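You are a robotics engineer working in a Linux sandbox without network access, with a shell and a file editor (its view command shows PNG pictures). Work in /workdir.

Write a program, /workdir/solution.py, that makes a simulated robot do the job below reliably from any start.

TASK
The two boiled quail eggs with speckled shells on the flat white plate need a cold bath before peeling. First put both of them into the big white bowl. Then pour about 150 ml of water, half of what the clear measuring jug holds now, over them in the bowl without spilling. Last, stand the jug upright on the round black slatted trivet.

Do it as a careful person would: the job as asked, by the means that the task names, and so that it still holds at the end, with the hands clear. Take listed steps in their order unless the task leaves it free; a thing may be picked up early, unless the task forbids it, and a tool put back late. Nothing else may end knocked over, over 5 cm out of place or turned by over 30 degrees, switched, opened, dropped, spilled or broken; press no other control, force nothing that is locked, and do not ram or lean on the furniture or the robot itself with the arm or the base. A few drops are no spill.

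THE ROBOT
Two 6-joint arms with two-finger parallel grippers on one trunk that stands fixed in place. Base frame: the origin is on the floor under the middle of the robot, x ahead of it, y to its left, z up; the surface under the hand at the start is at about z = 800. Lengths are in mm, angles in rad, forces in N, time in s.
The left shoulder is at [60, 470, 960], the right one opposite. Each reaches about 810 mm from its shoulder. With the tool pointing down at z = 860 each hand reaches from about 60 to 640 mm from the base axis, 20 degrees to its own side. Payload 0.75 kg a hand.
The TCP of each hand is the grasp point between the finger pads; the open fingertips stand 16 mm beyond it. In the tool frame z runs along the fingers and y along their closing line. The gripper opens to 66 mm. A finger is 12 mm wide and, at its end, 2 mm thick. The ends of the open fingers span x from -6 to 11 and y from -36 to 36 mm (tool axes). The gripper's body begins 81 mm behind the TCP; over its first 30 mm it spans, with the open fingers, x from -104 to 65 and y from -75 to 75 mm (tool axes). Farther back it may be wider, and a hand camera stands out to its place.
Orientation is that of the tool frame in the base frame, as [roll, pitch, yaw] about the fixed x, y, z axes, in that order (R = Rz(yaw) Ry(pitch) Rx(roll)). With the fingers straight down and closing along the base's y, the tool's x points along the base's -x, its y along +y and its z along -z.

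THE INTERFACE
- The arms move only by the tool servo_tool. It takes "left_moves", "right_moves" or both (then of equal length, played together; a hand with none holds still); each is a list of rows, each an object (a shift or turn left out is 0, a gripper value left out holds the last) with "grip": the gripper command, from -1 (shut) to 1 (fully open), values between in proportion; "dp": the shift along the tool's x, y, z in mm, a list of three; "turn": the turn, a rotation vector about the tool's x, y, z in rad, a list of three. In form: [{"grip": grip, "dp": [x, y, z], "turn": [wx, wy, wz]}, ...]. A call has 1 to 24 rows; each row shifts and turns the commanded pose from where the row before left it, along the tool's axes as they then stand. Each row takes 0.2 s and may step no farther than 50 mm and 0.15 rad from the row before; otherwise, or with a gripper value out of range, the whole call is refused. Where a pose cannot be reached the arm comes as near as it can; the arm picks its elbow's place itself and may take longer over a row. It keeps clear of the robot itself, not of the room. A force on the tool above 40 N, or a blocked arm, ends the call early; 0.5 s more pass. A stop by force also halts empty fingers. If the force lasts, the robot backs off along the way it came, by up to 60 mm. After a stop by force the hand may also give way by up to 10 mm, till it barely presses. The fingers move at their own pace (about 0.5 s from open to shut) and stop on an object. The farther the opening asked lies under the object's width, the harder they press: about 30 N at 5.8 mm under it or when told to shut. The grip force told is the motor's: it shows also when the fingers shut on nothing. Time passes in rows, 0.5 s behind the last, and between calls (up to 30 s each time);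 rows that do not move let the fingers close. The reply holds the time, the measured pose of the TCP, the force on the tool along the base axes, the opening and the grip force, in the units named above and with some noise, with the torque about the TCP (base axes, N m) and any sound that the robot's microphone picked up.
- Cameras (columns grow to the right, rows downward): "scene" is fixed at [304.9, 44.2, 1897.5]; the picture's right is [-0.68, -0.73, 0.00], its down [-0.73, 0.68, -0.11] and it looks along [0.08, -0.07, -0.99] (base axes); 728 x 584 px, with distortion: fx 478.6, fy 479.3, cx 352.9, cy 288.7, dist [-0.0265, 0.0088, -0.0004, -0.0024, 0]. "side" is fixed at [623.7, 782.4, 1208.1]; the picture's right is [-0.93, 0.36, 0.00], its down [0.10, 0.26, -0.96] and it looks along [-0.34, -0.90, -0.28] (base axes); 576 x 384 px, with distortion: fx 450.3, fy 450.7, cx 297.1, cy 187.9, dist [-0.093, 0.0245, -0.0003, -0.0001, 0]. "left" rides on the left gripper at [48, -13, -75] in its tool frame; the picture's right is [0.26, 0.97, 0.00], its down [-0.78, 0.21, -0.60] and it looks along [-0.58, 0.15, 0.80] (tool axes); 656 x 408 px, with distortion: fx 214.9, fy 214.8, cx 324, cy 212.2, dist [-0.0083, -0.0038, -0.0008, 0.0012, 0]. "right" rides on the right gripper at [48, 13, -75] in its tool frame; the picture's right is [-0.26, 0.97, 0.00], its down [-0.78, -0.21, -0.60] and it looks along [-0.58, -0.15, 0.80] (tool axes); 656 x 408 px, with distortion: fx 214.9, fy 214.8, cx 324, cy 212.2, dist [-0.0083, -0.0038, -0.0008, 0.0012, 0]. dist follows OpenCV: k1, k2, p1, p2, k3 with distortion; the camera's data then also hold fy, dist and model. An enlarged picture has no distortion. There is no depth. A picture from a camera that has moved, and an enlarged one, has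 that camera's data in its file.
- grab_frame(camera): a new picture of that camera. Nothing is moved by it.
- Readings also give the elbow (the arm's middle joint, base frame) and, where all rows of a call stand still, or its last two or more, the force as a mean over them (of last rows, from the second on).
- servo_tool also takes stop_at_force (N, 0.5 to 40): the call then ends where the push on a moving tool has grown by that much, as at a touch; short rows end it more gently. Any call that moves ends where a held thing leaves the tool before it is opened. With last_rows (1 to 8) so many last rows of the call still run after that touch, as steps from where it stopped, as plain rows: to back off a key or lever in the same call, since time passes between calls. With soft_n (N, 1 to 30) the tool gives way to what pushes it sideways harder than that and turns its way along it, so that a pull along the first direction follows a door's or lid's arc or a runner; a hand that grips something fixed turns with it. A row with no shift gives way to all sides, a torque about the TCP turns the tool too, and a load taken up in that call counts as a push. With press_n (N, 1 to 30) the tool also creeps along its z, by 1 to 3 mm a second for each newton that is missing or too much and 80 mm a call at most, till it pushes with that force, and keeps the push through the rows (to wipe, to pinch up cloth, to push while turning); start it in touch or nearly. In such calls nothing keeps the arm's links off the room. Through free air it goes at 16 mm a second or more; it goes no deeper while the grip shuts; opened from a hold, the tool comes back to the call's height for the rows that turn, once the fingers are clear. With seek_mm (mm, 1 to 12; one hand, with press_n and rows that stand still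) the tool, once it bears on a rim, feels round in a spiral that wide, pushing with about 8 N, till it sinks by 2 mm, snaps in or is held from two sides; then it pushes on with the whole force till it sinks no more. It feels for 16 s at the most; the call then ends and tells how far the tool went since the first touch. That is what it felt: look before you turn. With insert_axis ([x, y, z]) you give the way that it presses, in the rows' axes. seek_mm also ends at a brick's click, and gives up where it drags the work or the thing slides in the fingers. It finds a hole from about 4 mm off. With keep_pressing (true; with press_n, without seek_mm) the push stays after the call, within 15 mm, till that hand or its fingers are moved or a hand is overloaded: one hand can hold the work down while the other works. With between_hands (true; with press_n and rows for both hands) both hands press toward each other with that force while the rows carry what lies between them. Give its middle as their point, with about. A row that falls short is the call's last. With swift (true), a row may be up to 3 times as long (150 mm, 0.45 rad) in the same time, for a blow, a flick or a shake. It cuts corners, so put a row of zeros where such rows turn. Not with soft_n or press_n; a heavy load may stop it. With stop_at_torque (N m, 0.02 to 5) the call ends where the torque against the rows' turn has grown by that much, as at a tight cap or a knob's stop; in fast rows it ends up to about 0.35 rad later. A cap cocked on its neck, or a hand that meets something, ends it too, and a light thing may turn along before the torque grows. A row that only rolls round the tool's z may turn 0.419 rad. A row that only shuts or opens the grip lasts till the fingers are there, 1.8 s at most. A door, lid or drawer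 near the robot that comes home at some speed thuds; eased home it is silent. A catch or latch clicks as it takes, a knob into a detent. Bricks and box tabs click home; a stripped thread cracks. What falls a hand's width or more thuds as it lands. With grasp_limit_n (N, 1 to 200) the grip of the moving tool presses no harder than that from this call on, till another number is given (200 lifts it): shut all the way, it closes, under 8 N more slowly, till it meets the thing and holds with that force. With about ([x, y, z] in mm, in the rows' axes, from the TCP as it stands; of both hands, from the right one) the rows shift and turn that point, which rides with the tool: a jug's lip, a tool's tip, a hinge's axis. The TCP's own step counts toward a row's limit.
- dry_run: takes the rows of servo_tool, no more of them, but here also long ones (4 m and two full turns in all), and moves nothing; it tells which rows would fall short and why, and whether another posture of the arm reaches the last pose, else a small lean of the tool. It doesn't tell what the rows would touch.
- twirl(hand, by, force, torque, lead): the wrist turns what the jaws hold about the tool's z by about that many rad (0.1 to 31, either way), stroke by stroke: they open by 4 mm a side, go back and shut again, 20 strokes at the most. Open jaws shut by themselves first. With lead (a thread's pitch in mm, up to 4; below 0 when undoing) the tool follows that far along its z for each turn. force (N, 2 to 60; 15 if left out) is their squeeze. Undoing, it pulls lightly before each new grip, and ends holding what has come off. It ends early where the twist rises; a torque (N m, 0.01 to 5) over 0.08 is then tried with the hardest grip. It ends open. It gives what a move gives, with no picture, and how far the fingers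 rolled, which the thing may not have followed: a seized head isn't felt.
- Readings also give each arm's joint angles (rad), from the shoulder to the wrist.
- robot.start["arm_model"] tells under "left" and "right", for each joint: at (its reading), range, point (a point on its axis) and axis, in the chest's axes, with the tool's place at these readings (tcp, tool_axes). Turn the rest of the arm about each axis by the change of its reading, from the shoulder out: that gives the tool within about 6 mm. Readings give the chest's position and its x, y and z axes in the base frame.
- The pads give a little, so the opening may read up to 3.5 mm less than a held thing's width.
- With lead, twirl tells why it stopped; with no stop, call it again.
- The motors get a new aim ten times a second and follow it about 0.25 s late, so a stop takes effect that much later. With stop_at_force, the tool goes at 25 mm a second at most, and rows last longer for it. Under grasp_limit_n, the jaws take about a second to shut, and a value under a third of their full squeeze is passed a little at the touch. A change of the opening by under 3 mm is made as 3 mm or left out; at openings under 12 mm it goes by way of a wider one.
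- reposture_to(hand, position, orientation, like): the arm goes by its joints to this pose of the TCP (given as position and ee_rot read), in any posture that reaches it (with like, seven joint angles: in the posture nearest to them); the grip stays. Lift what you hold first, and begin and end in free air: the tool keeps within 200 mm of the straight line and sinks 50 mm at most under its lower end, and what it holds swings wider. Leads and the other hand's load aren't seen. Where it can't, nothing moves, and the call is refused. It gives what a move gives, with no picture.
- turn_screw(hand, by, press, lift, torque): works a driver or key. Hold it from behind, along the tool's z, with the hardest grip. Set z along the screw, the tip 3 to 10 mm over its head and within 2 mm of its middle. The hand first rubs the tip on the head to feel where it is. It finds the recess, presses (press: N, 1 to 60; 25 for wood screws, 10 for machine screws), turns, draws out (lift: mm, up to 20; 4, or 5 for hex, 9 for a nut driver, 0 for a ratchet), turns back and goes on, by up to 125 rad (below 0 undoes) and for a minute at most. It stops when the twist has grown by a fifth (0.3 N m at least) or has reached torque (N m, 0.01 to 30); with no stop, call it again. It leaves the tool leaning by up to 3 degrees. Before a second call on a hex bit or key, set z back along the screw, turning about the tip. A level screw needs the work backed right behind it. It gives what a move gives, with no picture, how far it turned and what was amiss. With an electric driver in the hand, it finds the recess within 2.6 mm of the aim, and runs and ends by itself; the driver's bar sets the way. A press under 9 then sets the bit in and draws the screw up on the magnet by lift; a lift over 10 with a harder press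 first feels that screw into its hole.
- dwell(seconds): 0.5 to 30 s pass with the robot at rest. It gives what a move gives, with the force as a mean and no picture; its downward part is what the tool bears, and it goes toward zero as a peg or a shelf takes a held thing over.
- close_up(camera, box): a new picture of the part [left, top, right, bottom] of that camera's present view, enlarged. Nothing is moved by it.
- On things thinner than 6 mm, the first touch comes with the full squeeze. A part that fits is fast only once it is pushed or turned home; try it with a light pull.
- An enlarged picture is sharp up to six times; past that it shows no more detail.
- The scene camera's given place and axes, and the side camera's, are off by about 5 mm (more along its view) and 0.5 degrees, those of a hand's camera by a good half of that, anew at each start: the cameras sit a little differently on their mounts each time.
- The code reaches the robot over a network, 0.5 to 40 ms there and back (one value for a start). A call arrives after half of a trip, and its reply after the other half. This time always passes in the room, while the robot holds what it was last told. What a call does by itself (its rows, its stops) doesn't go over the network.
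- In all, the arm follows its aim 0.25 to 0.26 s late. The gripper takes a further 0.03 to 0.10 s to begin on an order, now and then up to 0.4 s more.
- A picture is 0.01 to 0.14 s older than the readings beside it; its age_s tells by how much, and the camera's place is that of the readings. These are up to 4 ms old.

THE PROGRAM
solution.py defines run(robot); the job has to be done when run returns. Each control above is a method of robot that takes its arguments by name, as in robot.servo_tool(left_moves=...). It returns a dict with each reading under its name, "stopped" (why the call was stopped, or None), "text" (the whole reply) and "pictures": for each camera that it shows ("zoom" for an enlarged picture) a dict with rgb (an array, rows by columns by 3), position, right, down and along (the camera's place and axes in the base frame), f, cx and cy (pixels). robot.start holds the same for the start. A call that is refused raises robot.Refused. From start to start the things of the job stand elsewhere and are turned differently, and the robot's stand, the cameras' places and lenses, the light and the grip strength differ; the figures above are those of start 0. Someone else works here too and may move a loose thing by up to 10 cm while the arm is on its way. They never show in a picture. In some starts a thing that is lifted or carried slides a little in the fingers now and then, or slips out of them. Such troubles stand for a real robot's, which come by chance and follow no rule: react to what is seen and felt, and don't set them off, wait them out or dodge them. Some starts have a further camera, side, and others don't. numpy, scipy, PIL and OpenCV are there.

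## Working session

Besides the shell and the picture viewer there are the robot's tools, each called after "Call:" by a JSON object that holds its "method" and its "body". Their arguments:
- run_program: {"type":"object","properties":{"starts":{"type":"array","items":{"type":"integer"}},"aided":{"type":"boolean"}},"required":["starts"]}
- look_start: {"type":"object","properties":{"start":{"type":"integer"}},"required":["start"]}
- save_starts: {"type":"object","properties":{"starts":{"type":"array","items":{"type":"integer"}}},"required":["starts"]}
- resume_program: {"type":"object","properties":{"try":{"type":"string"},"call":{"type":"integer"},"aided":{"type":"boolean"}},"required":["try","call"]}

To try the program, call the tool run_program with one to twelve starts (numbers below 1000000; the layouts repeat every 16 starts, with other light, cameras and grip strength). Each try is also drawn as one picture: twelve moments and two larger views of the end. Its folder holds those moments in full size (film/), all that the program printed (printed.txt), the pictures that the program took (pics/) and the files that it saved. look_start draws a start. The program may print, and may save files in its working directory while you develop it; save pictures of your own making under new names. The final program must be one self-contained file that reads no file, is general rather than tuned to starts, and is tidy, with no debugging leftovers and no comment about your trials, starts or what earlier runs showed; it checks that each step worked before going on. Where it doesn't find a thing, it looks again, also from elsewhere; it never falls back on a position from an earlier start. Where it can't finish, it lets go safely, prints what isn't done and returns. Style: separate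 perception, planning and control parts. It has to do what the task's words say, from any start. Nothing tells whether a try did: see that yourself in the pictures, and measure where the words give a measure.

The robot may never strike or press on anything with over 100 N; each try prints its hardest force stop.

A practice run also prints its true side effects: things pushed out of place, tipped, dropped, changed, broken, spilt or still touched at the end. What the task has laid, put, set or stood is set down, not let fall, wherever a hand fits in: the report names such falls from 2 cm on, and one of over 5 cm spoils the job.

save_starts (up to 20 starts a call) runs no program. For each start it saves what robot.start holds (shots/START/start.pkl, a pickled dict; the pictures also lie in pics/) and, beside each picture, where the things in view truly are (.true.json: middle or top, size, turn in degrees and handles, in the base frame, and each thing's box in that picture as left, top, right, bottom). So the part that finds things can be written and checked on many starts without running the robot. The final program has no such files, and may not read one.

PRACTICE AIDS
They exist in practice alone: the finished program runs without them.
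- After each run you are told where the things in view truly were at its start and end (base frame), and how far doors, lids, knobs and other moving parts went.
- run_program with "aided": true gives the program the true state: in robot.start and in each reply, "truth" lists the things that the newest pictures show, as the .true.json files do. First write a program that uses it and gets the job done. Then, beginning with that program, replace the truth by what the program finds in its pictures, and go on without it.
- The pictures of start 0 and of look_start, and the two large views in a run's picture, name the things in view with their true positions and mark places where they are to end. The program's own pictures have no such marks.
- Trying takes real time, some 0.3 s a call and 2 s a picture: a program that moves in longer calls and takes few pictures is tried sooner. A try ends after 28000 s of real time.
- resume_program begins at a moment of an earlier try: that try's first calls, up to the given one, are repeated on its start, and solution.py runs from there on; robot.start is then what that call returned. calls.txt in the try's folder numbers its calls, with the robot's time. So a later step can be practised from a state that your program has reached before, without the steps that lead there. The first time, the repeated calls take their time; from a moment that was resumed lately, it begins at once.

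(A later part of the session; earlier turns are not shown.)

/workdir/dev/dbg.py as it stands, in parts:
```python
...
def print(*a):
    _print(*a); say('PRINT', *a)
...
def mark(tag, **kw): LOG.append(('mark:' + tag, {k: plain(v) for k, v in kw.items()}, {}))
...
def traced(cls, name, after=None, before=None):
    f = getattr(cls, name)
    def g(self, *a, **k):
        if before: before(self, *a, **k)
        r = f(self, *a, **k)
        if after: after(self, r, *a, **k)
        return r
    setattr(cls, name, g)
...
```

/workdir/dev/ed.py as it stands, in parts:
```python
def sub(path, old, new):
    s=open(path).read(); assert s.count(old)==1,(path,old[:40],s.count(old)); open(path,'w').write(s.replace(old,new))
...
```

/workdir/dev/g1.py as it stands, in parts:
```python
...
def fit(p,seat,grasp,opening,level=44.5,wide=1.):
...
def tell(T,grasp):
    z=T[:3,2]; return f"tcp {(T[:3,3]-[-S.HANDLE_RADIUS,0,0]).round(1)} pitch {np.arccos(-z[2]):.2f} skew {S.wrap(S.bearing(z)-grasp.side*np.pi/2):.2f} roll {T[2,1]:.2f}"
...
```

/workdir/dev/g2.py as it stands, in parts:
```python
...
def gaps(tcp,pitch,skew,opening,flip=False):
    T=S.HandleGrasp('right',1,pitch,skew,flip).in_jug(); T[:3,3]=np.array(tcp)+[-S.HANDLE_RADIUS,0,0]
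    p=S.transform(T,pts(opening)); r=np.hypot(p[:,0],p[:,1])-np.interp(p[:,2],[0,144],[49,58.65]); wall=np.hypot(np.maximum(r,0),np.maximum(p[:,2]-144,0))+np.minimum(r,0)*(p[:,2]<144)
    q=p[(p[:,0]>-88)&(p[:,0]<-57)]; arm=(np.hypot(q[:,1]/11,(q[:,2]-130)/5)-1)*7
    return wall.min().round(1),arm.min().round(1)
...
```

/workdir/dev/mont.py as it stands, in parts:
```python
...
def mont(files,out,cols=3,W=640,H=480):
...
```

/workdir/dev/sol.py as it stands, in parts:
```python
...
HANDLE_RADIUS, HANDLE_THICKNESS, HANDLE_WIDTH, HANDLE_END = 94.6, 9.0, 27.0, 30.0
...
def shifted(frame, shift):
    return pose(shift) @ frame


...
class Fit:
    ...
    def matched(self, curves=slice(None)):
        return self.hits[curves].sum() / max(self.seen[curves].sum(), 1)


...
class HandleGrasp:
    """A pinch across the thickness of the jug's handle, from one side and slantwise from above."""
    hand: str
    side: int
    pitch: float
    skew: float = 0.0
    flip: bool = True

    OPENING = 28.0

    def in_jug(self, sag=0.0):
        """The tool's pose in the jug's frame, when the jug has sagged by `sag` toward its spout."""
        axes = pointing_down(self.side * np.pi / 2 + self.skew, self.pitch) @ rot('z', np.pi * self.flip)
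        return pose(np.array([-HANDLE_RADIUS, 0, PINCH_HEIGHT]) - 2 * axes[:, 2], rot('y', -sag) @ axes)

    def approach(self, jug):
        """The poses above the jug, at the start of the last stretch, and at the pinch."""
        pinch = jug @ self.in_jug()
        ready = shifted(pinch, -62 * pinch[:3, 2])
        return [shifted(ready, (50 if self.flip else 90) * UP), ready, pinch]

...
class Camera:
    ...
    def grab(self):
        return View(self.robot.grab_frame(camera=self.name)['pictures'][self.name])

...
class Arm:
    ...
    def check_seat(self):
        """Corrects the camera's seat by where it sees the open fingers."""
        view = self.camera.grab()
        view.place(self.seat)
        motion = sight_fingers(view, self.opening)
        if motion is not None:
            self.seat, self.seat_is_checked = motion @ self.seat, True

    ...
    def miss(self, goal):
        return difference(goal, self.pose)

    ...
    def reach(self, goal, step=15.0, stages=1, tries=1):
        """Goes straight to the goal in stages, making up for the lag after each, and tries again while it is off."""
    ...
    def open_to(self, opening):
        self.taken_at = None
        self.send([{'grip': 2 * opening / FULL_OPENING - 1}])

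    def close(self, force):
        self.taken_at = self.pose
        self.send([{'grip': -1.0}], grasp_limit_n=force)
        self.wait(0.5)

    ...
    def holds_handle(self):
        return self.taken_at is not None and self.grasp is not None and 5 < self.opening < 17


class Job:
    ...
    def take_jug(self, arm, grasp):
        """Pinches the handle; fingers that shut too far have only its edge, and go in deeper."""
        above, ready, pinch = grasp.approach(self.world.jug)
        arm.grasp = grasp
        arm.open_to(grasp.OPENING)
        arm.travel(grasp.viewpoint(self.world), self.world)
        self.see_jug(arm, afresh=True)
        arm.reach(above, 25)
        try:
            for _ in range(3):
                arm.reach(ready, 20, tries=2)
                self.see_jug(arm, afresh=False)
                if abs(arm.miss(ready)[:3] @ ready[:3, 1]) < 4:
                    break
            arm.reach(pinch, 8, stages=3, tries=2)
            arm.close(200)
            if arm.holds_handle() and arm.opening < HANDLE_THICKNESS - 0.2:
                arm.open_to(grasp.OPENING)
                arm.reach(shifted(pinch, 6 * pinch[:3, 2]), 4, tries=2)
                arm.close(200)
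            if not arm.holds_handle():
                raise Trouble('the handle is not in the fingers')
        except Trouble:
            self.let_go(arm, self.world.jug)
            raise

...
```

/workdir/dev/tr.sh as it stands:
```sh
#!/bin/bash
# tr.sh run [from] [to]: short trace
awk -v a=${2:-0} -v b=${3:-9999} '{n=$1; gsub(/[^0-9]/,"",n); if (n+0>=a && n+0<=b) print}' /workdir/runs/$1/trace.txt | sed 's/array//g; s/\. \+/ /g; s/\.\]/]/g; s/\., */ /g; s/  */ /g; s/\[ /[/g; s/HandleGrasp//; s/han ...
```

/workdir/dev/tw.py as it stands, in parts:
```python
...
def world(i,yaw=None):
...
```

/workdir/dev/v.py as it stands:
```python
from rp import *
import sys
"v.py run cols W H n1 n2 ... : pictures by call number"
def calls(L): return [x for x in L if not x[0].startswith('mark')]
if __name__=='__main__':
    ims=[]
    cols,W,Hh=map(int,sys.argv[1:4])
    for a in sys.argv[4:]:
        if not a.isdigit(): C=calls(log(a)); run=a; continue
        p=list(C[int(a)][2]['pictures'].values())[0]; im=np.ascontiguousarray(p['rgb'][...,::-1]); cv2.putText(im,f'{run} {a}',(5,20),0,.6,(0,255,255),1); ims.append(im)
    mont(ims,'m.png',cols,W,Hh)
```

```bash
cd /workdir/dev; cat src/10_geometry.py; cat ex1.py; cat g1.py; cat g2.py; cat ed.py; cat res.py
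```

```text
# ---------------------------------------------------------------------------------------------
# Geometry
# ---------------------------------------------------------------------------------------------

def rot(axis, angle):
    """Rotation matrix (or one for each angle) about 'x', 'y' or 'z'."""
    return Rotation.from_rotvec(np.multiply.outer(angle, np.eye(3)['xyz'.index(axis)])).as_matrix()


def rotation(vector):
    return Rotation.from_rotvec(vector).as_matrix()


def rotation_vector(matrix):
    return Rotation.from_matrix(matrix).as_rotvec()


def pose(position=(0, 0, 0), axes=np.eye(3)):
    result = np.eye(4)
    result[:3, :3], result[:3, 3] = axes, position
    return result


def shifted(frame, shift):
    return pose(shift) @ frame


def plus(frame, change):
    """The pose changed by a shift and a turn about its own origin, both along the base axes."""
    return pose(frame[:3, 3] + change[:3], rotation(change[3:]) @ frame[:3, :3])


def difference(frame, other):
    return np.r_[frame[:3, 3] - other[:3, 3], rotation_vector(frame[:3, :3] @ other[:3, :3].T)]


def turned_about(point, axes):
    """The motion that turns by `axes` and leaves `point` in its place."""
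    return pose(point - axes @ point, axes)


def transform(frame, points):
    return points @ np.swapaxes(frame[..., :3, :3], -1, -2) + frame[..., None, :3, 3]


def pointing_down(heading, pitch=0.0):
    """Tool axes with the fingers swung by `pitch` from straight down toward `heading`."""
    return rot('z', heading) @ rot('y', -pitch) @ np.diag([-1.0, 1.0, -1.0])


def wrist_of(poses):
    return poses[..., :3, 3] - HAND_LENGTH * poses[..., :3, 2]


def wrap(angle):
    return (angle + np.pi) % (2 * np.pi) - np.pi


def bearing(vector):
    return np.arctan2(vector[..., 1], vector[..., 0])


def direction(angle):
    return np.stack([np.cos(angle), np.sin(angle), np.zeros_like(angle, dtype=float)], -1)


def span(a, b):
    """Distance as seen from above."""
    return np.linalg.norm(np.asarray(a)[..., :2] - np.asarray(b)[..., :2], axis=-1)


def at_height(point, z):
    return np.array([point[0], point[1], z], float)


def nearer_to(point, other, distance):
    """The point, drawn level toward the other until it is no farther from it than `distance`."""
    return point + at_height(other - point, 0) * max(0.0, 1 - distance / (span(point, other) + 1e-9))


def angles(count):
    return np.linspace(-np.pi, np.pi, count, endpoint=False)


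def circle(centre, radius, count=120):
    return centre + radius * direction(angles(count))


def line(start, goal, step=25.0, turn=0.1):
    """Poses on the straight way from `start` (left out) to `goal`."""
    shift, swing = goal[:3, 3] - start[:3, 3], rotation_vector(start[:3, :3].T @ goal[:3, :3])
    count = max(1, int(np.ceil(max(np.linalg.norm(shift) / step, np.linalg.norm(swing) / turn))))
    return [pose(start[:3, 3] + t * shift, start[:3, :3] @ rotation(t * swing))
            for t in np.arange(1, count + 1) / count]


def eased(way, step, turn):
    """Poses along a way, at most `step` and `turn` apart, that gather speed and lose it again gently."""
    changes = np.array([difference(b, a) for a, b in zip(way, way[1:])])
    sizes = np.maximum(np.linalg.norm(changes[:, :3], axis=1) / step, np.linalg.norm(changes[:, 3:], axis=1) / turn)
    marks = np.r_[0, np.cumsum(sizes + 1e-6)]
    rows = np.arange(int(marks[-1]) + 4)
    progress = np.cumsum(np.minimum(4, np.minimum(rows, rows[::-1]) + 1))
    places = np.interp(progress / progress[-1] * marks[-1], marks, np.arange(len(way)))
    stretches = np.minimum(places.astype(int), len(way) - 2)
    return [plus(way[i], (place - i) * changes[i]) for place, i in zip(places, stretches)]


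@dataclass
class Egg:
    centre: np.ndarray
    yaw: float


@dataclass
class World:
    """The middle of each thing's rim or top, the jug's pose, and the poses at which a hand has failed to take hold."""
    bowl: np.ndarray = None
    plate: np.ndarray = None
    trivet: np.ndarray = None
    jug: np.ndarray = None
    cups: list = field(default_factory=list)
    eggs: list = field(default_factory=list)
    failures: list = field(default_factory=list)

    def doubt(self, hand, frame):
        """How often that hand has failed to take hold at about that pose."""
        offs = [difference(frame, failed) for failed_hand, failed in self.failures if failed_hand == hand]
        return sum(np.linalg.norm(off[:3]) < 25 and np.linalg.norm(off[3:]) < 0.4 for off in offs)

    def is_laid_out(self):
        return all(thing is not None for thing in (self.bowl, self.plate, self.trivet, self.jug))

    @property
    def middle(self):
        return (self.bowl + self.plate) / 2

    def in_bowl(self, egg):
        return span(egg.centre, self.bowl) < BOWL_RADIUS - 45

    def is_free(self, point, room):
        """Whether a place on the counter has that much room to its front edge and to all things but the jug."""
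        things = [(self.bowl, BOWL_RADIUS), (self.plate, PLATE_RADIUS), (self.trivet, TRIVET_RADIUS)]
        things += [(cup, CUP_RADIUS) for cup in self.cups]
        front = self.middle[0] - BOWL_RADIUS + 3
        return point[0] > front + room and all(span(point, axis) > radius + room for axis, radius in things)

    def dish_near(self, point):
        """The middle and the radius of the rim of the nearer dish, or None."""
        dishes = [dish for dish in ((self.plate, PLATE_RADIUS), (self.bowl, BOWL_RADIUS)) if dish[0] is not None]
        return min(dishes, key=lambda dish: span(dish[0], point), default=None)


def water_radius(level):
    return JUG_FLOOR_RADIUS + JUG_TAPER * (level - JUG_FLOOR)


def jug_content(level):
    return np.pi * water_radius((JUG_FLOOR + level) / 2) ** 2 * (level - JUG_FLOOR) / 1000


def level_for(content):
    levels = np.linspace(JUG_FLOOR, JUG_HEIGHT)
    return np.interp(content, jug_content(levels), levels)


"ex1.py RUN first last depth : program that goes deeper, then repeats the logged calls"
from v import *
run,a,b,d=sys.argv[1],int(sys.argv[2]),int(sys.argv[3]),float(sys.argv[4])
C=calls(log(run)); seq=[(n,kw) for n,kw,r in C[a:b+1] if n in('servo_tool','dwell')]
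hand=[k for k in seq[0][1] if k.endswith('_moves')][0][:-6]
open('/workdir/solution.py','w').write(f'''SEQ={seq!r}
def run(robot):
    d={d}
    if d: robot.servo_tool({hand}_moves=[{{'dp':[0,0,d/2]}}]*2)
    for n,kw in SEQ:
        r=getattr(robot,n)(**kw)
        print(n,r['time'],r['{hand}_position'],r['{hand}_grip_width'],r['{hand}_force'],r['stopped'])
        if n=='dwell' or len(kw.get('{hand}_moves',[]))>1: robot.grab_frame(camera='{hand}')
        if r['stopped']: break
''')
"pose of the tool in the jug's frame from a hand picture"
from v import *
import json,glob,itertools
def load(f):
    j=json.load(open(f[:-4]+'.json')); j['rgb']=cv2.imread(f)[...,::-1]; return j
def seat_of(run,hand):
    L=log(run); st=L[0][2]; seat=np.linalg.inv(reading(st,hand))@S.View(st['pictures'][hand]).frame; last=st
    for n,kw,r in L:
        if 'left_position' in r: last=r
        if n=='grab_frame' and kw['camera']==hand:
            v=S.View(r['pictures'][hand]); v.place(seat); m=S.sight_fingers(v,last[hand+'_grip_width'])
            return seat if m is None else m@seat
def fit(p,seat,grasp,opening,level=44.5,wide=1.):
    tool=grasp.in_jug(); v=S.View(p); v.place(tool@seat)
    for s in (-1,1): v.hide(S.transform(tool,S.finger_points(opening,s)[:-4]))
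    piv=tool[:3,3]
    def curves(x): return S.jug_curves(np.linalg.inv(S.hand_error(x,piv)),v.eye,x[6])
    st=[np.r_[tool[:3,2]*d+[0,0,z],tool[:3,:3]@[a,b,0],level] for d in (-10,-3,4) for z in (-5,5) for a in (-.05,0,.05) for b in (-.04,.04)]
    fits=[S.fit_curves(v,curves,S.JUG_KINDS,s,(4,4,4,.04,.04,.04,2),(5,3,2,2),.8,.03) for s in st]
    f=max(fits,key=lambda f:f.hits.sum()+f.hits[1:6].sum()); T=S.hand_error(f.values,piv)@tool
    im=cv2.resize(bgr(S.View(p),g=.7),None,fx=1.5,fy=1.5,interpolation=cv2.INTER_CUBIC)
    for cu in curves(f.values):
        for q in v.project(cu): cv2.circle(im,tuple(np.clip(q*1.5+.25,-9,9999).round().astype(int)),2,(0,255,0),-1)
    return T,f,im[:560]
def tell(T,grasp):
    z=T[:3,2]; return f"tcp {(T[:3,3]-[-S.HANDLE_RADIUS,0,0]).round(1)} pitch {np.arccos(-z[2]):.2f} skew {S.wrap(S.bearing(z)-grasp.side*np.pi/2):.2f} roll {T[2,1]:.2f}"
if __name__=='__main__':
    ims=[]
    for r,src,g,k in (('040_start332','037_start332',(1.08,.12),-1),('046_start332','037_start332',(1.08,.12),-3),('048_start332','037_start332',(1.08,.12),-3),('041_start332','037_start332',(.96,0),-1),('042_start231','036_start231',(.87,0),-1),('043_start231','037_start231',(.87,0),-1)):
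        grasp=S.HandleGrasp('right',1,*g,False); f=sorted(glob.glob(f'/workdir/runs/{r}/pics/*_right.png'))[k]
        T,ft,im=fit(load(f),seat_of(src,'right'),grasp,9.5); print(r,f'{ft.matched():.2f}',tell(T,grasp),'| meant',tell(grasp.in_jug(),grasp),flush=True); ims.append(im)
    mont(ims,'m.png',2,984,560)
from v import *
def pts(opening):
    sec=np.array(((16, 6, 0, 2), (0, 11, 1, 10), (-20, 19, 3, 20), (-40, 27, 5, 27), (-60, 24, 6, 28), (-80, 20, 6, 28)),float)
    zs=np.arange(16,-80,-2.); out=[]
    for z in zs:
        w,i,o=[np.interp(-z,-sec[:,0],sec[:,k]) for k in (1,2,3)]
        for s in (-1,1):
            for x in np.linspace(-w,w,7):
                for y in np.linspace(i,o,4): out.append((2+x,s*(opening/2+y),z))
    return np.array(out)
def gaps(tcp,pitch,skew,opening,flip=False):
    T=S.HandleGrasp('right',1,pitch,skew,flip).in_jug(); T[:3,3]=np.array(tcp)+[-S.HANDLE_RADIUS,0,0]
    p=S.transform(T,pts(opening)); r=np.hypot(p[:,0],p[:,1])-np.interp(p[:,2],[0,144],[49,58.65]); wall=np.hypot(np.maximum(r,0),np.maximum(p[:,2]-144,0))+np.minimum(r,0)*(p[:,2]<144)
    q=p[(p[:,0]>-88)&(p[:,0]<-57)]; arm=(np.hypot(q[:,1]/11,(q[:,2]-130)/5)-1)*7
    return wall.min().round(1),arm.min().round(1)
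if __name__=='__main__':
    for n,a in (('040',((1.1,-10.8,91.8),1.07,.13)),('046',((1.6,-10.3,89.9),1.07,.12)),('041',((2.1,5.3,85.8),.96,-.08)),('042',((2.2,-11.2,93.6),.85,.08)),('043',((.2,-12.6,98.2),.85,.03))): print(n,gaps(*a,28),gaps(*a,10))
    for h in (89,82,75):
      for y in (-2,4):
        for pitch in (.87,.96,1.08):
            print(h,y,pitch,*[f'{o}/{sk}: {tuple(map(float,gaps((0,y,h),pitch,sk,o)))}' for o in (28,17) for sk in (0,.12)])
def sub(path, old, new):
    s=open(path).read(); assert s.count(old)==1,(path,old[:40],s.count(old)); open(path,'w').write(s.replace(old,new))
def between(path, a, b, new):
    s=open(path).read(); i=s.index(a); j=s.index(b,i) if b else len(s); open(path,'w').write(s[:i]+new+s[j:])
H,G,P,L,C=['/workdir/dev/src/'+f for f in ('00_head.py','10_geometry.py','20_perception.py','30_planning.py','40_control.py')]

_run2 = run
def run(robot):
    "for resuming: makes a full start out of a dwell and fresh pictures"
    start = dict(robot.dwell(seconds=0.5)); start['pictures'] = {}
    for c in ('scene', 'left', 'right'): start['pictures'].update(robot.grab_frame(camera=c)['pictures'])
    class R:
        def __getattr__(s, n): return getattr(robot, n)
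    r = R(); r.start = start
    _run2(r)
```

```bash
cd /workdir/dev; cp -r src src_old9; cat > g3.py <<'E'
from g2 import *
for h in (88,84,80):
  for pitch in (.87,.96,1.08):
    for sk in (-.12,0,.12):
        ax=S.HandleGrasp('right',1,pitch,sk,False).in_jug()[:3,2]
        print(h,pitch,sk,*[f'{o}@{d}: {tuple(map(float,gaps(np.array([0,0,h])+d*ax,pitch,sk,o)))}' for o,d in ((28,-14),(28,-10),(17,0),(17,4),(10,4))])
E
python g3.py; cat dbg.py; grep -n "def finger_points" -A14 src/20_perception.py; grep -n "def sight_jug" -A40 src/20_perception.py; grep -n "def jug_curves" -A32 src/20_perception.py
```

```text
88 0.87 -0.12 28@-14: (5.8, 5.9) 28@-10: (4.3, 4.8) 17@0: (5.9, 1.9) 17@4: (4.9, 0.9) 10@4: (8.2, 0.6)
88 0.87 0 28@-14: (0.7, 4.7) 28@-10: (-0.4, 3.6) 17@0: (2.9, 1.0) 17@4: (2.5, -0.0) 10@4: (5.9, -0.0)
88 0.87 0.12 28@-14: (-3.8, 2.3) 28@-10: (-4.3, 1.3) 17@0: (0.5, -1.6) 17@4: (0.4, -2.5) 10@4: (3.9, -2.3)
88 0.96 -0.12 28@-14: (8.7, 8.7) 28@-10: (6.9, 7.6) 17@0: (7.8, 4.6) 17@4: (6.5, 3.5) 10@4: (9.7, 3.3)
88 0.96 0 28@-14: (3.0, 7.5) 28@-10: (1.7, 6.4) 17@0: (4.1, 3.7) 17@4: (3.4, 2.6) 10@4: (6.8, 2.6)
88 0.96 0.12 28@-14: (-2.3, 5.2) 28@-10: (-3.1, 4.0) 17@0: (1.0, 1.2) 17@4: (0.9, -0.0) 10@4: (4.4, 0.2)
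88 1.08 -0.12 28@-14: (11.5, 12.7) 28@-10: (9.9, 11.6) 17@0: (10.4, 8.4) 17@4: (8.8, 7.3) 10@4: (11.9, 7.0)
88 1.08 0 28@-14: (6.3, 11.6) 28@-10: (4.6, 10.4) 17@0: (6.0, 7.6) 17@4: (4.9, 6.4) 10@4: (8.2, 6.4)
88 1.08 0.12 28@-14: (0.2, 9.3) 28@-10: (-1.0, 8.1) 17@0: (2.0, 5.0) 17@4: (1.5, 4.2) 10@4: (5.0, 4.0)
84 0.87 -0.12 28@-14: (6.0, 7.2) 28@-10: (4.5, 6.2) 17@0: (6.2, 3.3) 17@4: (5.2, 2.7) 10@4: (8.5, 2.5)
84 0.87 0 28@-14: (1.0, 6.0) 28@-10: (-0.1, 4.9) 17@0: (3.2, 2.3) 17@4: (2.7, 1.9) 10@4: (6.2, 1.9)
84 0.87 0.12 28@-14: (-3.5, 3.6) 28@-10: (-4.1, 2.5) 17@0: (0.8, -0.4) 17@4: (0.7, -0.3) 10@4: (4.2, -0.1)
84 0.96 -0.12 28@-14: (9.0, 10.3) 28@-10: (7.2, 9.2) 17@0: (8.0, 6.2) 17@4: (6.8, 5.6) 10@4: (10.0, 5.4)
84 0.96 0 28@-14: (3.3, 9.1) 28@-10: (1.9, 8.0) 17@0: (4.4, 5.3) 17@4: (3.6, 4.8) 10@4: (7.0, 4.8)
84 0.96 0.12 28@-14: (-2.0, 6.7) 28@-10: (-2.8, 5.5) 17@0: (1.3, 2.6) 17@4: (1.1, 2.7) 10@4: (4.6, 2.9)
84 1.08 -0.12 28@-14: (11.8, 14.7) 28@-10: (10.1, 13.6) 17@0: (10.6, 10.4) 17@4: (9.0, 9.8) 10@4: (12.1, 9.6)
84 1.08 0 28@-14: (6.6, 13.6) 28@-10: (4.9, 12.4) 17@0: (6.2, 9.6) 17@4: (5.1, 9.0) 10@4: (8.5, 9.0)
84 1.08 0.12 28@-14: (0.5, 11.2) 28@-10: (-0.8, 10.0) 17@0: (2.3, 7.6) 17@4: (1.8, 7.3) 10@4: (5.3, 7.1)
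80 0.87 -0.12 28@-14: (6.3, 8.6) 28@-10: (4.8, 7.5) 17@0: (6.5, 5.4) 17@4: (5.5, 6.0) 10@4: (8.8, 5.8)
80 0.87 0 28@-14: (1.2, 7.3) 28@-10: (0.2, 6.2) 17@0: (3.5, 4.6) 17@4: (3.0, 5.2) 10@4: (6.4, 5.2)
80 0.87 0.12 28@-14: (-3.3, 4.8) 28@-10: (-3.8, 3.8) 17@0: (1.1, 2.4) 17@4: (0.9, 3.0) 10@4: (4.4, 3.2)
80 0.96 -0.12 28@-14: (9.2, 11.9) 28@-10: (7.5, 10.9) 17@0: (8.3, 8.7) 17@4: (7.0, 9.2) 10@4: (10.2, 9.0)
80 0.96 0 28@-14: (3.6, 10.7) 28@-10: (2.2, 9.6) 17@0: (4.6, 7.9) 17@4: (3.9, 8.5) 10@4: (7.3, 8.5)
80 0.96 0.12 28@-14: (-1.7, 8.2) 28@-10: (-2.6, 7.0) 17@0: (1.6, 5.8) 17@4: (1.4, 6.7) 10@4: (4.9, 6.6)
80 1.08 -0.12 28@-14: (12.1, 16.7) 28@-10: (10.4, 15.6) 17@0: (10.9, 13.4) 17@4: (9.3, 13.6) 10@4: (12.4, 13.4)
80 1.08 0 28@-14: (6.9, 15.6) 28@-10: (5.2, 14.4) 17@0: (6.5, 12.6) 17@4: (5.4, 12.9) 10@4: (8.7, 12.9)
80 1.08 0.12 28@-14: (0.8, 13.1) 28@-10: (-0.5, 11.9) 17@0: (2.6, 11.0) 17@4: (2.1, 11.6) 10@4: (5.5, 11.4)
import pickle, traceback, time as _time
np.set_printoptions(precision=2, suppress=True, linewidth=200)
LOG = []; LINES = []
_print = print
def say(*a):
    LINES.append(f'[{sum(not n.startswith("mark") for n, _, _ in LOG) - 1}] ' + ' '.join(str(x) for x in a))
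def print(*a):
    _print(*a); say('PRINT', *a)
class Spy:
    def __init__(s, robot):
        s._r = robot; s.start = robot.start; s.Refused = robot.Refused; s.n = 0
        LOG.append(('start', {}, robot.start))
    def __getattr__(s, name):
        f = getattr(s._r, name)
        def call(**kw):
            r = f(**kw); s.n += 1
            LOG.append((name, kw, r))
            if r.get('stopped'): say('   STOP', r['stopped'])
            for l in r.get('text', '').split('\n'):
                if any(k in l for k in ('short', 'sound', 'out of reach')): say('   TEXT', l[:200])
            return r
        return call
def plain(v):
    if hasattr(v, '__dataclass_fields__'): return {a: plain(b) for a, b in vars(v).items()}
    if isinstance(v, list): return [plain(x) for x in v]
    return v
def mark(tag, **kw): LOG.append(('mark:' + tag, {k: plain(v) for k, v in kw.items()}, {}))
def dump():
    pickle.dump(LOG, open('log.pkl', 'wb')); open('trace.txt', 'w').write('\n'.join(LINES) + '\n')
def true(name):
    return [t for t in LOG[[i for i, x in enumerate(LOG) if not x[0].startswith('mark')][-1]][2].get('truth', []) if name in t['name']]
def traced(cls, name, after=None, before=None):
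    f = getattr(cls, name)
    def g(self, *a, **k):
        if before: before(self, *a, **k)
        r = f(self, *a, **k)
        if after: after(self, r, *a, **k)
        return r
    setattr(cls, name, g)
def e6(v): return f'{v[:3].round(1)} {np.degrees(v[3:]).round(1)}'
def legs(found):
    c, l = found
    if l is None: return 'NONE'
    if isinstance(l, Turn): return f'{c:.2f} TURN {l.hand} {len(l.way) * 5 - 5} to {np.degrees(bearing(l.rest[:3, 0])):.0f} at {l.way[0][:3, 3].round()}'
    return f'{c:.2f} {l.grasp} pour {None if l.heading is None else round(np.degrees(l.heading))} rest {l.rest[:3, 3].round()} {np.degrees(bearing(l.rest[:3, 0])):.0f} h {l.height}'
def jugs(arm):
    t = true('jug'); g = getattr(arm, 'grasp', None)
    if not t or g is None or not arm.holds_handle(): return ''
    j = arm.pose @ np.linalg.inv(g.in_jug(SAG)); t = t[0]
    return f'| jug off {(np.array(t["centre"]) - transform(j, np.array([-15, 0, 72.]))[0]).round()} tilt true {t.get("tilt")} bel {np.degrees(np.arccos(j[2, 2])):.1f} dyaw {np.degrees(wrap(np.radians(t["yaw"]) + np.pi - bearing(j[:3, 0]))):.0f}'
traced(Arm, 'correct', lambda s, r, *a: say('  error', s.hand, e6(s.error), 'at', s.tcp.round()))
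traced(Arm, 'reach', lambda s, r, goal, *a, **k: say('  reach', goal[:3, 3].round(), 'miss', e6(s.miss(goal)), 'lag', s.lag[:3].round(), 'w', s.opening))
traced(Arm, 'check_seat', lambda s, r: say('  seat', s.hand, s.seat_is_checked, (s.seat[:3, 3]-(48.3, 12.7*(1 if s.hand=='right' else -1), -74.6)).round(1)))
traced(Arm, 'close', lambda s, r, *a: say('  closed', s.opening))
traced(Arm, 'sight_dish', lambda s, r, c, rad: mark('dish', centre=c, radius=rad, ok=r, hand=s.hand))
traced(Job, 'egg_seen', lambda s, r, view, egg, within: say('  egg shift', (r.centre-egg.centre).round(1), round(np.degrees(wrap(2*(r.yaw-egg.yaw))/2))))
traced(Job, 'survey', lambda s, r: (mark('survey', world=s.world), say('SURVEY bowl', s.world.bowl.round(), 'plate', s.world.plate.round(), 'trivet', s.world.trivet.round(), 'jug', s.world.jug[:3, 3].round(), round(np.degrees(bearing(s.world.jug[:3, 0]))), 'eggs', [e.centre[:2].round() for e in s.world.eggs], 'cups', len(s.world.cups))))
traced(Job, 'pick_egg', before=lambda s, arm, egg, h, p: say('PICK', arm.hand, egg.centre.round(), round(h, 2), p))
traced(Job, 'see_jug', lambda s, r, arm, afresh: say('  content', round(s.content)), lambda s, arm, afresh: mark('jug', world=s.world, afresh=afresh, error=arm.error, hand=arm.hand))
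traced(Job, 'measure_water', lambda s, r: say('  water', round(s.poured), *[jugs(a) for a in s.arms.values()]), lambda s: mark('water', bowl=s.world.bowl))
traced(Job, 'bowl_has_moved', lambda s, r: say('  bowl moved', r))
traced(Job, 'follow_up', lambda s, r: say('  follow_up', r, *[jugs(a) for a in s.arms.values()]), lambda s: mark('follow', world=s.world))
traced(Job, 'let_go', before=lambda s, arm, j: say('  let go at', j[:3, 3].round(), 'lag', arm.lag[:3].round(), jugs(arm)))
traced(Job, 'see_held_foot', lambda s, r, arm: say('  foot', e6(arm.error), jugs(arm)), lambda s, arm: (say('  before', e6(arm.error)), mark('held', jug=arm.jug)))
traced(Job, 'see_held_rim', lambda s, r, arm: say('  held', e6(arm.error), jugs(arm)), lambda s, arm: (say('  before', e6(arm.error)), mark('held', jug=arm.jug)))
traced(JugPlanner, 'plan', lambda s, r, *a: say('PLAN', legs(r)))
traced(JugPlanner, 'plan_on', lambda s, r, *a: say('PLAN ON', legs(r)))
_run = run
def run(robot):
    try: _run(Spy(robot))
    except Exception:
        traceback.print_exc(); say(traceback.format_exc())
    dump()
504:def finger_points(opening, side):
505-    """Points on one finger's edges in the tool frame."""
506-    sections = ((16, 6, 0, 2), (0, 11, 1, 10), (-20, 19, 3, 20), (-40, 27, 5, 27), (-60, 24, 6, 28), (-80, 20, 6, 28))
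507-    return np.array([(2 + x, side * (opening / 2 + y), z)
508-                     for z, width, inner, outer in sections for x in (-width, width) for y in (inner, outer)], float)
509-
510-
459:def sight_jug(view, tool, jug, level, afresh):
460-    """The hand's error from its own picture of the jug, with water at about that level; or None.
461-
462-    The error is taken to be a swing about the wrist and, where it is searched for afresh, a shift as well.
463-    From over the jug only its top is of use.
464-    """
465-    count = len(JUG_TOP_KINDS if span(view.eye, jug[:3, 3]) < 105 else JUG_KINDS)
466-    pivot, spread = (tool[:3, 3], HAND_SPREAD / 2) if afresh else (wrist_of(tool), WRIST_SPREAD)
467-
468-    def curves(values):
469-        return jug_curves(np.linalg.inv(hand_error(values, pivot)) @ jug, view.eye, values[6])[:count]
470-
471-    def swings(*steps):
472-        turns = np.array(list(itertools.product(*steps))) @ tool[:3, :2].T
473-        return [np.r_[np.cross(turn, pivot - wrist_of(tool)), turn, level] for turn in turns]
474-
475-    if afresh:
476-        guesses = [(score, swung + np.r_[shift, 0, 0, 0, 0]) for swung in swings(*2 * [(0, -0.055, 0.055)])
477-                   for score, shift in likely_shifts(view, curves(swung), JUG_KINDS, 18, 2)]
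478-        starts = [start for _, start in sorted(guesses, key=lambda guess: -guess[0])[:10]]
479-    else:
480-        starts = swings((0, -0.025, 0.025, -0.05, 0.05), (0, -0.025, 0.025))
481-    fits = [fit_curves(view, curves, JUG_KINDS, start, (*spread, 3), (6, 4, 3, 2, 2), 0.8, 0.04) for start in starts]
482-    fit = max(fits, key=lambda fit: fit.hits.sum() + fit.hits[HANDLE_CURVES].sum() - 0.25 * fit.seen.sum())
483-    if fit.in_view() < 0.25 or fit.matched() < 0.45 or (count > 3 and fit.matched(HANDLE_CURVES) < 0.28):
484-        return None
485-    return hand_error(fit.values, pivot)
486-
487-
488-def finger_outline(opening):
489-    """The edges that the fingertips show to the hand's camera, in the tool frame."""
490-    edges = [np.linspace((14.0, 13.6, -12), (8.8, 3.2, 13), 20), np.linspace((6, 0.3, 16.4), (-2, 0.2, 15.7), 6),
491-             np.linspace((-2.6, 0.5, 13), (-16.2, 4.2, -25), 20)]
492-    return [((edge + (0, opening / 2, 0)) * (1, side, 1))[::-side] for side in (-1, 1) for edge in edges]
493-
494-
495-def sight_fingers(view, opening):
496-    """The error of a camera's place in the tool frame, from its picture of the open fingers; or None."""
497-    edges, kinds = finger_outline(opening), 6 * ['drop']
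498-    fit = max((fit_curves(view, lambda v: [transform(np.linalg.inv(hand_error(v, view.eye)), edge) for edge in edges],
499-                          kinds, (*shift, 0, 0, 0), SEAT_SPREAD, (2.5, 1.5, 1.2), 0.5, 0.12)
441:def jug_curves(jug, eye, level):
442-    """The edges that an upright jug shows to an eye nearby: those of its top, of the handle's bar and of the water."""
443-    eye = transform(np.linalg.inv(jug), eye)[0]
444-    bar, section = np.array([-HANDLE_RADIUS, 0, 0]), np.array([HANDLE_THICKNESS / 2, HANDLE_WIDTH / 2, 1])
445-    outline = cone_outline((eye - bar) / section, (1, HANDLE_END + 8), (1, 110), 24)
446-    sides = [bar + section * side for side in outline[:2]]
447-    arc = np.linspace(-1, 1, 7)[:, None]
448-    end = bar + 4 * np.sin(arc) * direction(bearing(eye - bar) + np.pi / 2) + (HANDLE_END + 4 - 4 * np.cos(arc)) * UP
449-    handle = [curve - np.outer(curve[:, 2] - PINCH_HEIGHT, (0.05, 0, 0)) for curve in (*sides, end)]
450-    wall = cone_outline(eye, (JUG_FLOOR_RADIUS, JUG_FLOOR), (water_radius(level), level), 14)
451-    shores = [water_radius(level) * direction(bearing(eye) + turn) + level * UP
452-              for turn in (np.linspace(1.2, -1.2, 28), np.pi + np.linspace(-1.4, 1.4, 24))]
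453-    return jug_top_curves(jug) + [transform(jug, curve) for curve in (*handle, *wall, *shores)]
454-
455-
456-JUG_KINDS, HANDLE_CURVES = JUG_TOP_KINDS + 8 * ('drop',), slice(1, 6)
457-
458-
459-def sight_jug(view, tool, jug, level, afresh):
460-    """The hand's error from its own picture of the jug, with water at about that level; or None.
461-
462-    The error is taken to be a swing about the wrist and, where it is searched for afresh, a shift as well.
463-    From over the jug only its top is of use.
464-    """
465-    count = len(JUG_TOP_KINDS if span(view.eye, jug[:3, 3]) < 105 else JUG_KINDS)
466-    pivot, spread = (tool[:3, 3], HAND_SPREAD / 2) if afresh else (wrist_of(tool), WRIST_SPREAD)
467-
468-    def curves(values):
469-        return jug_curves(np.linalg.inv(hand_error(values, pivot)) @ jug, view.eye, values[6])[:count]
470-
471-    def swings(*steps):
472-        turns = np.array(list(itertools.product(*steps))) @ tool[:3, :2].T
473-        return [np.r_[np.cross(turn, pivot - wrist_of(tool)), turn, level] for turn in turns]
```

```bash
cd /workdir/dev; ./tr.sh 036_start231 74 92; ./tr.sh 037_start332 76 93
```

```text
[74] SURVEY bowl [358 -36 898] plate [366 204 818] trivet [584 -101 818] jug [330 -305 800] -80 eggs [([378 -64]), ([340 -19])] cups 2
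[74] PLAN 1.26 ('right', side=1, pitch=0.87, skew=0.0, flip=False) pour 15 rest [584 -101 818] 20 h 935.0
[77] error right [-8 13.9 5.9] [1.6 -4.2 2.8] at [186 -218 1080]
[77] content 312
[78] reach [265 -221 1019] miss [2.4 0.6 -5.7] [-1.1 -0.2 -0.1] lag [2 0 -5] w 28.0
[80] reach [265 -221 929] miss [-2 0.5 0.5] [-0.2 0.4 0.4] lag [-1 0 -6] w 28.0
[81] error right [-14.3 23.5 3.5] [0.5 -3.7 3.3] at [261 -212 926]
[81] content 312
[85] reach [312 -212 889] miss [-0.6 -0.7 -1 ] [0.3 0.4 -0.5] lag [2 1 -5] w 28.0
[87] closed 9.8
[88] reach [312 -212 924] miss [3.6 3.2 -0.5] [0.1 -1.6 0.8] lag [3 3 12] w 9.9
[89] STOP stopped in row 8 (right hand): the held thing left the tool; the commanded pose is now the measured one
[89] PRINT AGAIN the right arm was stopped.
[77] error right [-7.7 7.3 -2.1] [1.6 -3.5 -0.8] at [218 -261 1062]
[77] content 292
[78] reach [245 -199 1008] miss [1 1.8 -7.1] [-0.6 1.1 -0.2] lag [1 1 -6] w 28.1
[80] reach [245 -199 918] miss [-1.3 -1.1 1.4] [-0.3 -0.1 0 ] lag [-3 -1 -5] w 28.1
[81] error right [-5.9 1.7 -8.2] [-1.6 -4.6 -2.4] at [249 -204 911]
[81] content 292
[83] reach [245 -199 918] miss [1.7 0 1.4] [-0 -0.3 0 ] lag [2 1 -2] w 28.1
[84] error right [-6.3 2 -8.6] [-1.4 -4.4 -2.9] at [243 -199 916]
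[84] content 292
[87] reach [260 -147 889] miss [-0.8 0.8 0.1] [0.3 0.1 0 ] lag [1 3 -3] w 28.1
[89] closed 9.5
[90] reach [260 -147 924] miss [3.8 4 1.3] [0.9 -2.3 0.5] lag [3 3 13] w 10.3
[91] STOP stopped in row 6 (right hand): the held thing left the tool; the commanded pose is now the measured one
[91] PRINT AGAIN the right arm was stopped.
```

```bash
cd /workdir/dev; cat > e7.py <<'E'
from ed import *
sub(C,'''        """Pinches the handle; fingers that shut too far have only its edge, and go in deeper."""
''','''        """Pinches the handle's edge first and then, with the fingers barely open so they clear the jug, all of it."""
''')
sub(C,'''            arm.reach(pinch, 8, stages=3, tries=2)
            arm.close(200)
            if arm.holds_handle() and arm.opening < HANDLE_THICKNESS - 0.2:
                arm.open_to(grasp.OPENING)
                arm.reach(shifted(pinch, 6 * pinch[:3, 2]), 4, tries=2)
                arm.close(200)
''','''            arm.reach(shifted(pinch, -12 * pinch[:3, 2]), 8, stages=3, tries=2)
            arm.close(200)
            arm.error[:3] += (arm.miss(pinch)[:3] @ pinch[:3, 1]) * pinch[:3, 1]
            arm.open_to(grasp.SLIT)
            arm.reach(pinch, 4, tries=2)
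            arm.close(200)
''')
sub(L,'''    OPENING = 28.0

    def in_jug''','''    OPENING, SLIT = 28.0, 17.0

    def in_jug''')
sub(L,'''PINCH_HEIGHT]) - 2 * axes[:, 2], rot''','''PINCH_HEIGHT]), rot''')
sub(L,'''ready = shifted(pinch, -62 * pinch[:3, 2])''','''ready = shifted(pinch, -64 * pinch[:3, 2])''')
E
python e7.py; cat > pin.py <<'E'

JOB=[]
traced(Job,'take_jug',before=lambda s,arm,g: JOB.append(s))
def shot(arm,tag):
    if arm.grasp is not None:
        mark('pinch',tag=tag,hand=arm.hand,pose=arm.pose,seat=arm.seat,jug=JOB[-1].world.jug,grasp=arm.grasp,opening=arm.opening,level=JOB[-1].level); arm.camera.grab()
traced(Arm,'close',lambda s,r,*a: shot(s,'shut'),lambda s,*a: shot(s,'open'))
traced(Job,'lift_jug',lambda s,r,arm: shot(arm,'lifted'))
E
cat > stop.py <<'E'

class Enough(Exception): pass
def enough(*a): raise Enough
traced(Job,'pour',before=enough)
E
sed -i 's/def mark(tag, \*\*kw)/def mark(tag, \/, **kw)/' dbg.py; cat mk.py; python mk.py dbg.py pin.py stop.py res.py; tail -30 ../solution.py | head -20; grep -n "" ../runs/037_start332/calls.txt | sed -n 66,80p | cut -c1-150; grep -n "" ../runs/036_start231/calls.txt | sed -n 64,78p | cut -c1-150
```

```text
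import glob,types,sys
def source(): return ''.join(open(f).read() for f in sorted(glob.glob('/workdir/dev/src/*.py')))
def module():
    open('/workdir/dev/sol.py','w').write(source())
    import sol; return sol
if __name__=='__main__':
    s=source()
    for f in sys.argv[1:]: s+='\n\n'+open(f).read()
    open('/workdir/solution.py','w').write(s.rstrip()+'\n')
        traceback.print_exc(); say(traceback.format_exc())
    dump()



JOB=[]
traced(Job,'take_jug',before=lambda s,arm,g: JOB.append(s))
def shot(arm,tag):
    if arm.grasp is not None:
        mark('pinch',tag=tag,hand=arm.hand,pose=arm.pose,seat=arm.seat,jug=JOB[-1].world.jug,grasp=arm.grasp,opening=arm.opening,level=JOB[-1].level); arm.camera.grab()
traced(Arm,'close',lambda s,r,*a: shot(s,'shut'),lambda s,*a: shot(s,'open'))
traced(Job,'lift_jug',lambda s,r,arm: shot(arm,'lifted'))



class Enough(Exception): pass
def enough(*a): raise Enough
traced(Job,'pour',before=enough)


66:66 85.8 s servo_tool
67:67 91.2 s servo_tool
68:68 93.3 s servo_tool
69:69 93.3 s grab_frame
70:70 94.7 s close_up
71:71 95.0 s close_up
72:72 95.2 s close_up
73:73 95.3 s close_up
74:74 95.3 s close_up
75:75 98.1 s servo_tool
76:76 102.4 s servo_tool
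77:77 102.4 s grab_frame
78:78 109.3 s servo_tool
79:79 110.9 s servo_tool
80:80 111.6 s servo_tool
64:64 85.1 s servo_tool
65:65 86.0 s servo_tool
66:66 88.0 s servo_tool
67:67 88.8 s servo_tool
68:68 92.8 s servo_tool
69:69 92.8 s grab_frame
70:70 94.6 s close_up
71:71 94.9 s close_up
72:72 95.3 s close_up
73:73 95.3 s close_up
74:74 95.4 s close_up
75:75 99.3 s servo_tool
76:76 104.5 s servo_tool
77:77 104.5 s grab_frame
78:78 108.3 s servo_tool
```

```bash
cd /workdir/dev; cat >> res.py <<'E'
traced(Job,'__init__',lambda s,r,robot: [a.check_seat() for a in s.arms.values()])
E
python mk.py dbg.py pin.py stop.py res.py; cat > g4.py <<'E'
"g4.py RUN... : tool pose in the jug's frame at each pinch picture"
from g1 import *
import g2
ims=[]
for run in sys.argv[1:]:
    L=log(run)
    for i,(n,kw,r) in enumerate(L):
        if n=='mark:pinch':
            g=S.HandleGrasp(**kw['grasp']); p=L[i+1][2]['pictures'][kw['hand']]
            T,ft,im=fit(p,kw['seat'],g,kw['opening'],kw['level'])
            B=np.linalg.inv(kw['jug'])@kw['pose']
            print(run,kw['tag'],kw['opening'],f'{ft.matched():.2f}',tell(T,g),'| believed',tell(B,g) if kw['tag']!='lifted' else g,flush=True); ims.append(im)
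mont(ims[:12],'m.png',3,656,373)
E
```

```text
(no output)
```

Call:
{"method": "resume_program", "body": {"try": "036_start231", "call": 68}}

```text
start 231: the program ran to its end; ended at 139 s after 39 calls; force stops 0; side effects: jug is still touched; picture: runs/049_start231/film.png
truly, at the start (base frame, mm): quail egg middle [379.0, 195.0, 819.0], turned -173.0 degrees; serving bowl middle [370.0, -40.0, 850.0], turned -90.0 degrees; quail egg middle [327.0, 177.0, 819.0], turned -141.0 degrees; measuring jug middle [336.0, -295.0, 872.0], turned 100.0 degrees; trivet middle [598.0, -108.0, 809.0], turned -1.0 degrees; side plate middle [380.0, 200.0, 810.0], turned -90.0 degrees; cup of peas middle [530.0, -340.0, 838.0], turned -90.0 degrees; right burner knob middle [539.0, 332.0, 851.0], turned to 0.0 degrees (shut 0.0, open 160.0)
truly, at the end (base frame, mm): quail egg middle [390.0, -68.0, 821.0], turned -45.0 degrees; serving bowl middle [370.0, -40.0, 850.0], turned -90.0 degrees; quail egg middle [352.0, -22.0, 821.0], turned 120.0 degrees; measuring jug middle [352.0, -294.0, 985.0], turned 107.0 degrees; trivet middle [598.0, -108.0, 809.0], turned -1.0 degrees; cup of peas middle [530.0, -340.0, 838.0], turned -90.0 degrees; cup of sweetcorn middle [655.0, -385.0, 838.0], turned -90.0 degrees
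truly, parts that move: right burner knob turns from 0 (shut) to 160 (open) degrees: 0 at the start, 0 to 0 on the way, 0 at the end
Traceback (most recent call last):
  File "solution.py", line 2038, in run
    try: _run(Spy(robot))
         ~~~~^^^^^^^^^^^^
  File "solution.py", line 1962, in run
    job.do()
    ~~~~~~^^
  File "solution.py", line 1573, in do
    self.move_jug()
    ~~~~~~~~~~~~~^^
  File "solution.py", line 1768, in move_jug
    self.use_jug(step)
    ~~~~~~~~~~~~^^^^^^
  File "solution.py", line 1796, in use_jug
    self.pour(arm, leg.heading)
    ~~~~~~~~~^^^^^^^^^^^^^^^^^^
  File "solution.py", line 2003, in g
    if before: before(self, *a, **k)
               ~~~~~~^^^^^^^^^^^^^^^
  File "solution.py", line 2056, in enough
    def enough(*a): raise Enough
                    ^^^^^^^^^^^^
<run_path>.Enough
```

Call:
{"method": "resume_program", "body": {"try": "037_start332", "call": 68}}

```text
start 332: the program ran to its end; ended at 132 s after 35 calls; force stops 0; side effects: jug is still touched; picture: runs/050_start332/film.png
truly, at the start (base frame, mm): quail egg middle [426.0, 300.0, 819.0], turned -48.0 degrees; serving bowl middle [370.0, 60.0, 850.0], turned -90.0 degrees; quail egg middle [359.0, 248.0, 819.0], turned 81.0 degrees; measuring jug middle [340.0, -177.0, 872.0], turned 157.0 degrees; trivet middle [631.0, 22.0, 809.0], turned 84.0 degrees; side plate middle [380.0, 300.0, 810.0], turned -90.0 degrees; cup of peas middle [530.0, -240.0, 838.0], turned -90.0 degrees; right burner knob middle [539.0, 432.0, 851.0], turned to 0.0 degrees (shut 0.0, open 160.0)
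truly, at the end (base frame, mm): quail egg middle [392.0, 72.0, 821.0], turned -53.0 degrees; serving bowl middle [370.0, 60.0, 850.0], turned -90.0 degrees; quail egg middle [342.0, 64.0, 821.0], turned 154.0 degrees; measuring jug middle [353.0, -150.0, 1000.0], turned 168.0 degrees; trivet middle [631.0, 22.0, 809.0], turned 84.0 degrees; cup of peas middle [530.0, -240.0, 838.0], turned -90.0 degrees; cup of sweetcorn middle [655.0, -285.0, 838.0], turned -90.0 degrees
truly, parts that move: right burner knob turns from 0 (shut) to 160 (open) degrees: 0 at the start, 0 to 0 on the way, 0 at the end
Traceback (most recent call last):
  File "solution.py", line 2038, in run
    try: _run(Spy(robot))
         ~~~~^^^^^^^^^^^^
  File "solution.py", line 1962, in run
    job.do()
    ~~~~~~^^
  File "solution.py", line 1573, in do
    self.move_jug()
    ~~~~~~~~~~~~~^^
  File "solution.py", line 1768, in move_jug
    self.use_jug(step)
    ~~~~~~~~~~~~^^^^^^
  File "solution.py", line 1796, in use_jug
    self.pour(arm, leg.heading)
    ~~~~~~~~~^^^^^^^^^^^^^^^^^^
  File "solution.py", line 2003, in g
    if before: before(self, *a, **k)
               ~~~~~~^^^^^^^^^^^^^^^
  File "solution.py", line 2056, in enough
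    def enough(*a): raise Enough
                    ^^^^^^^^^^^^
<run_path>.Enough
```

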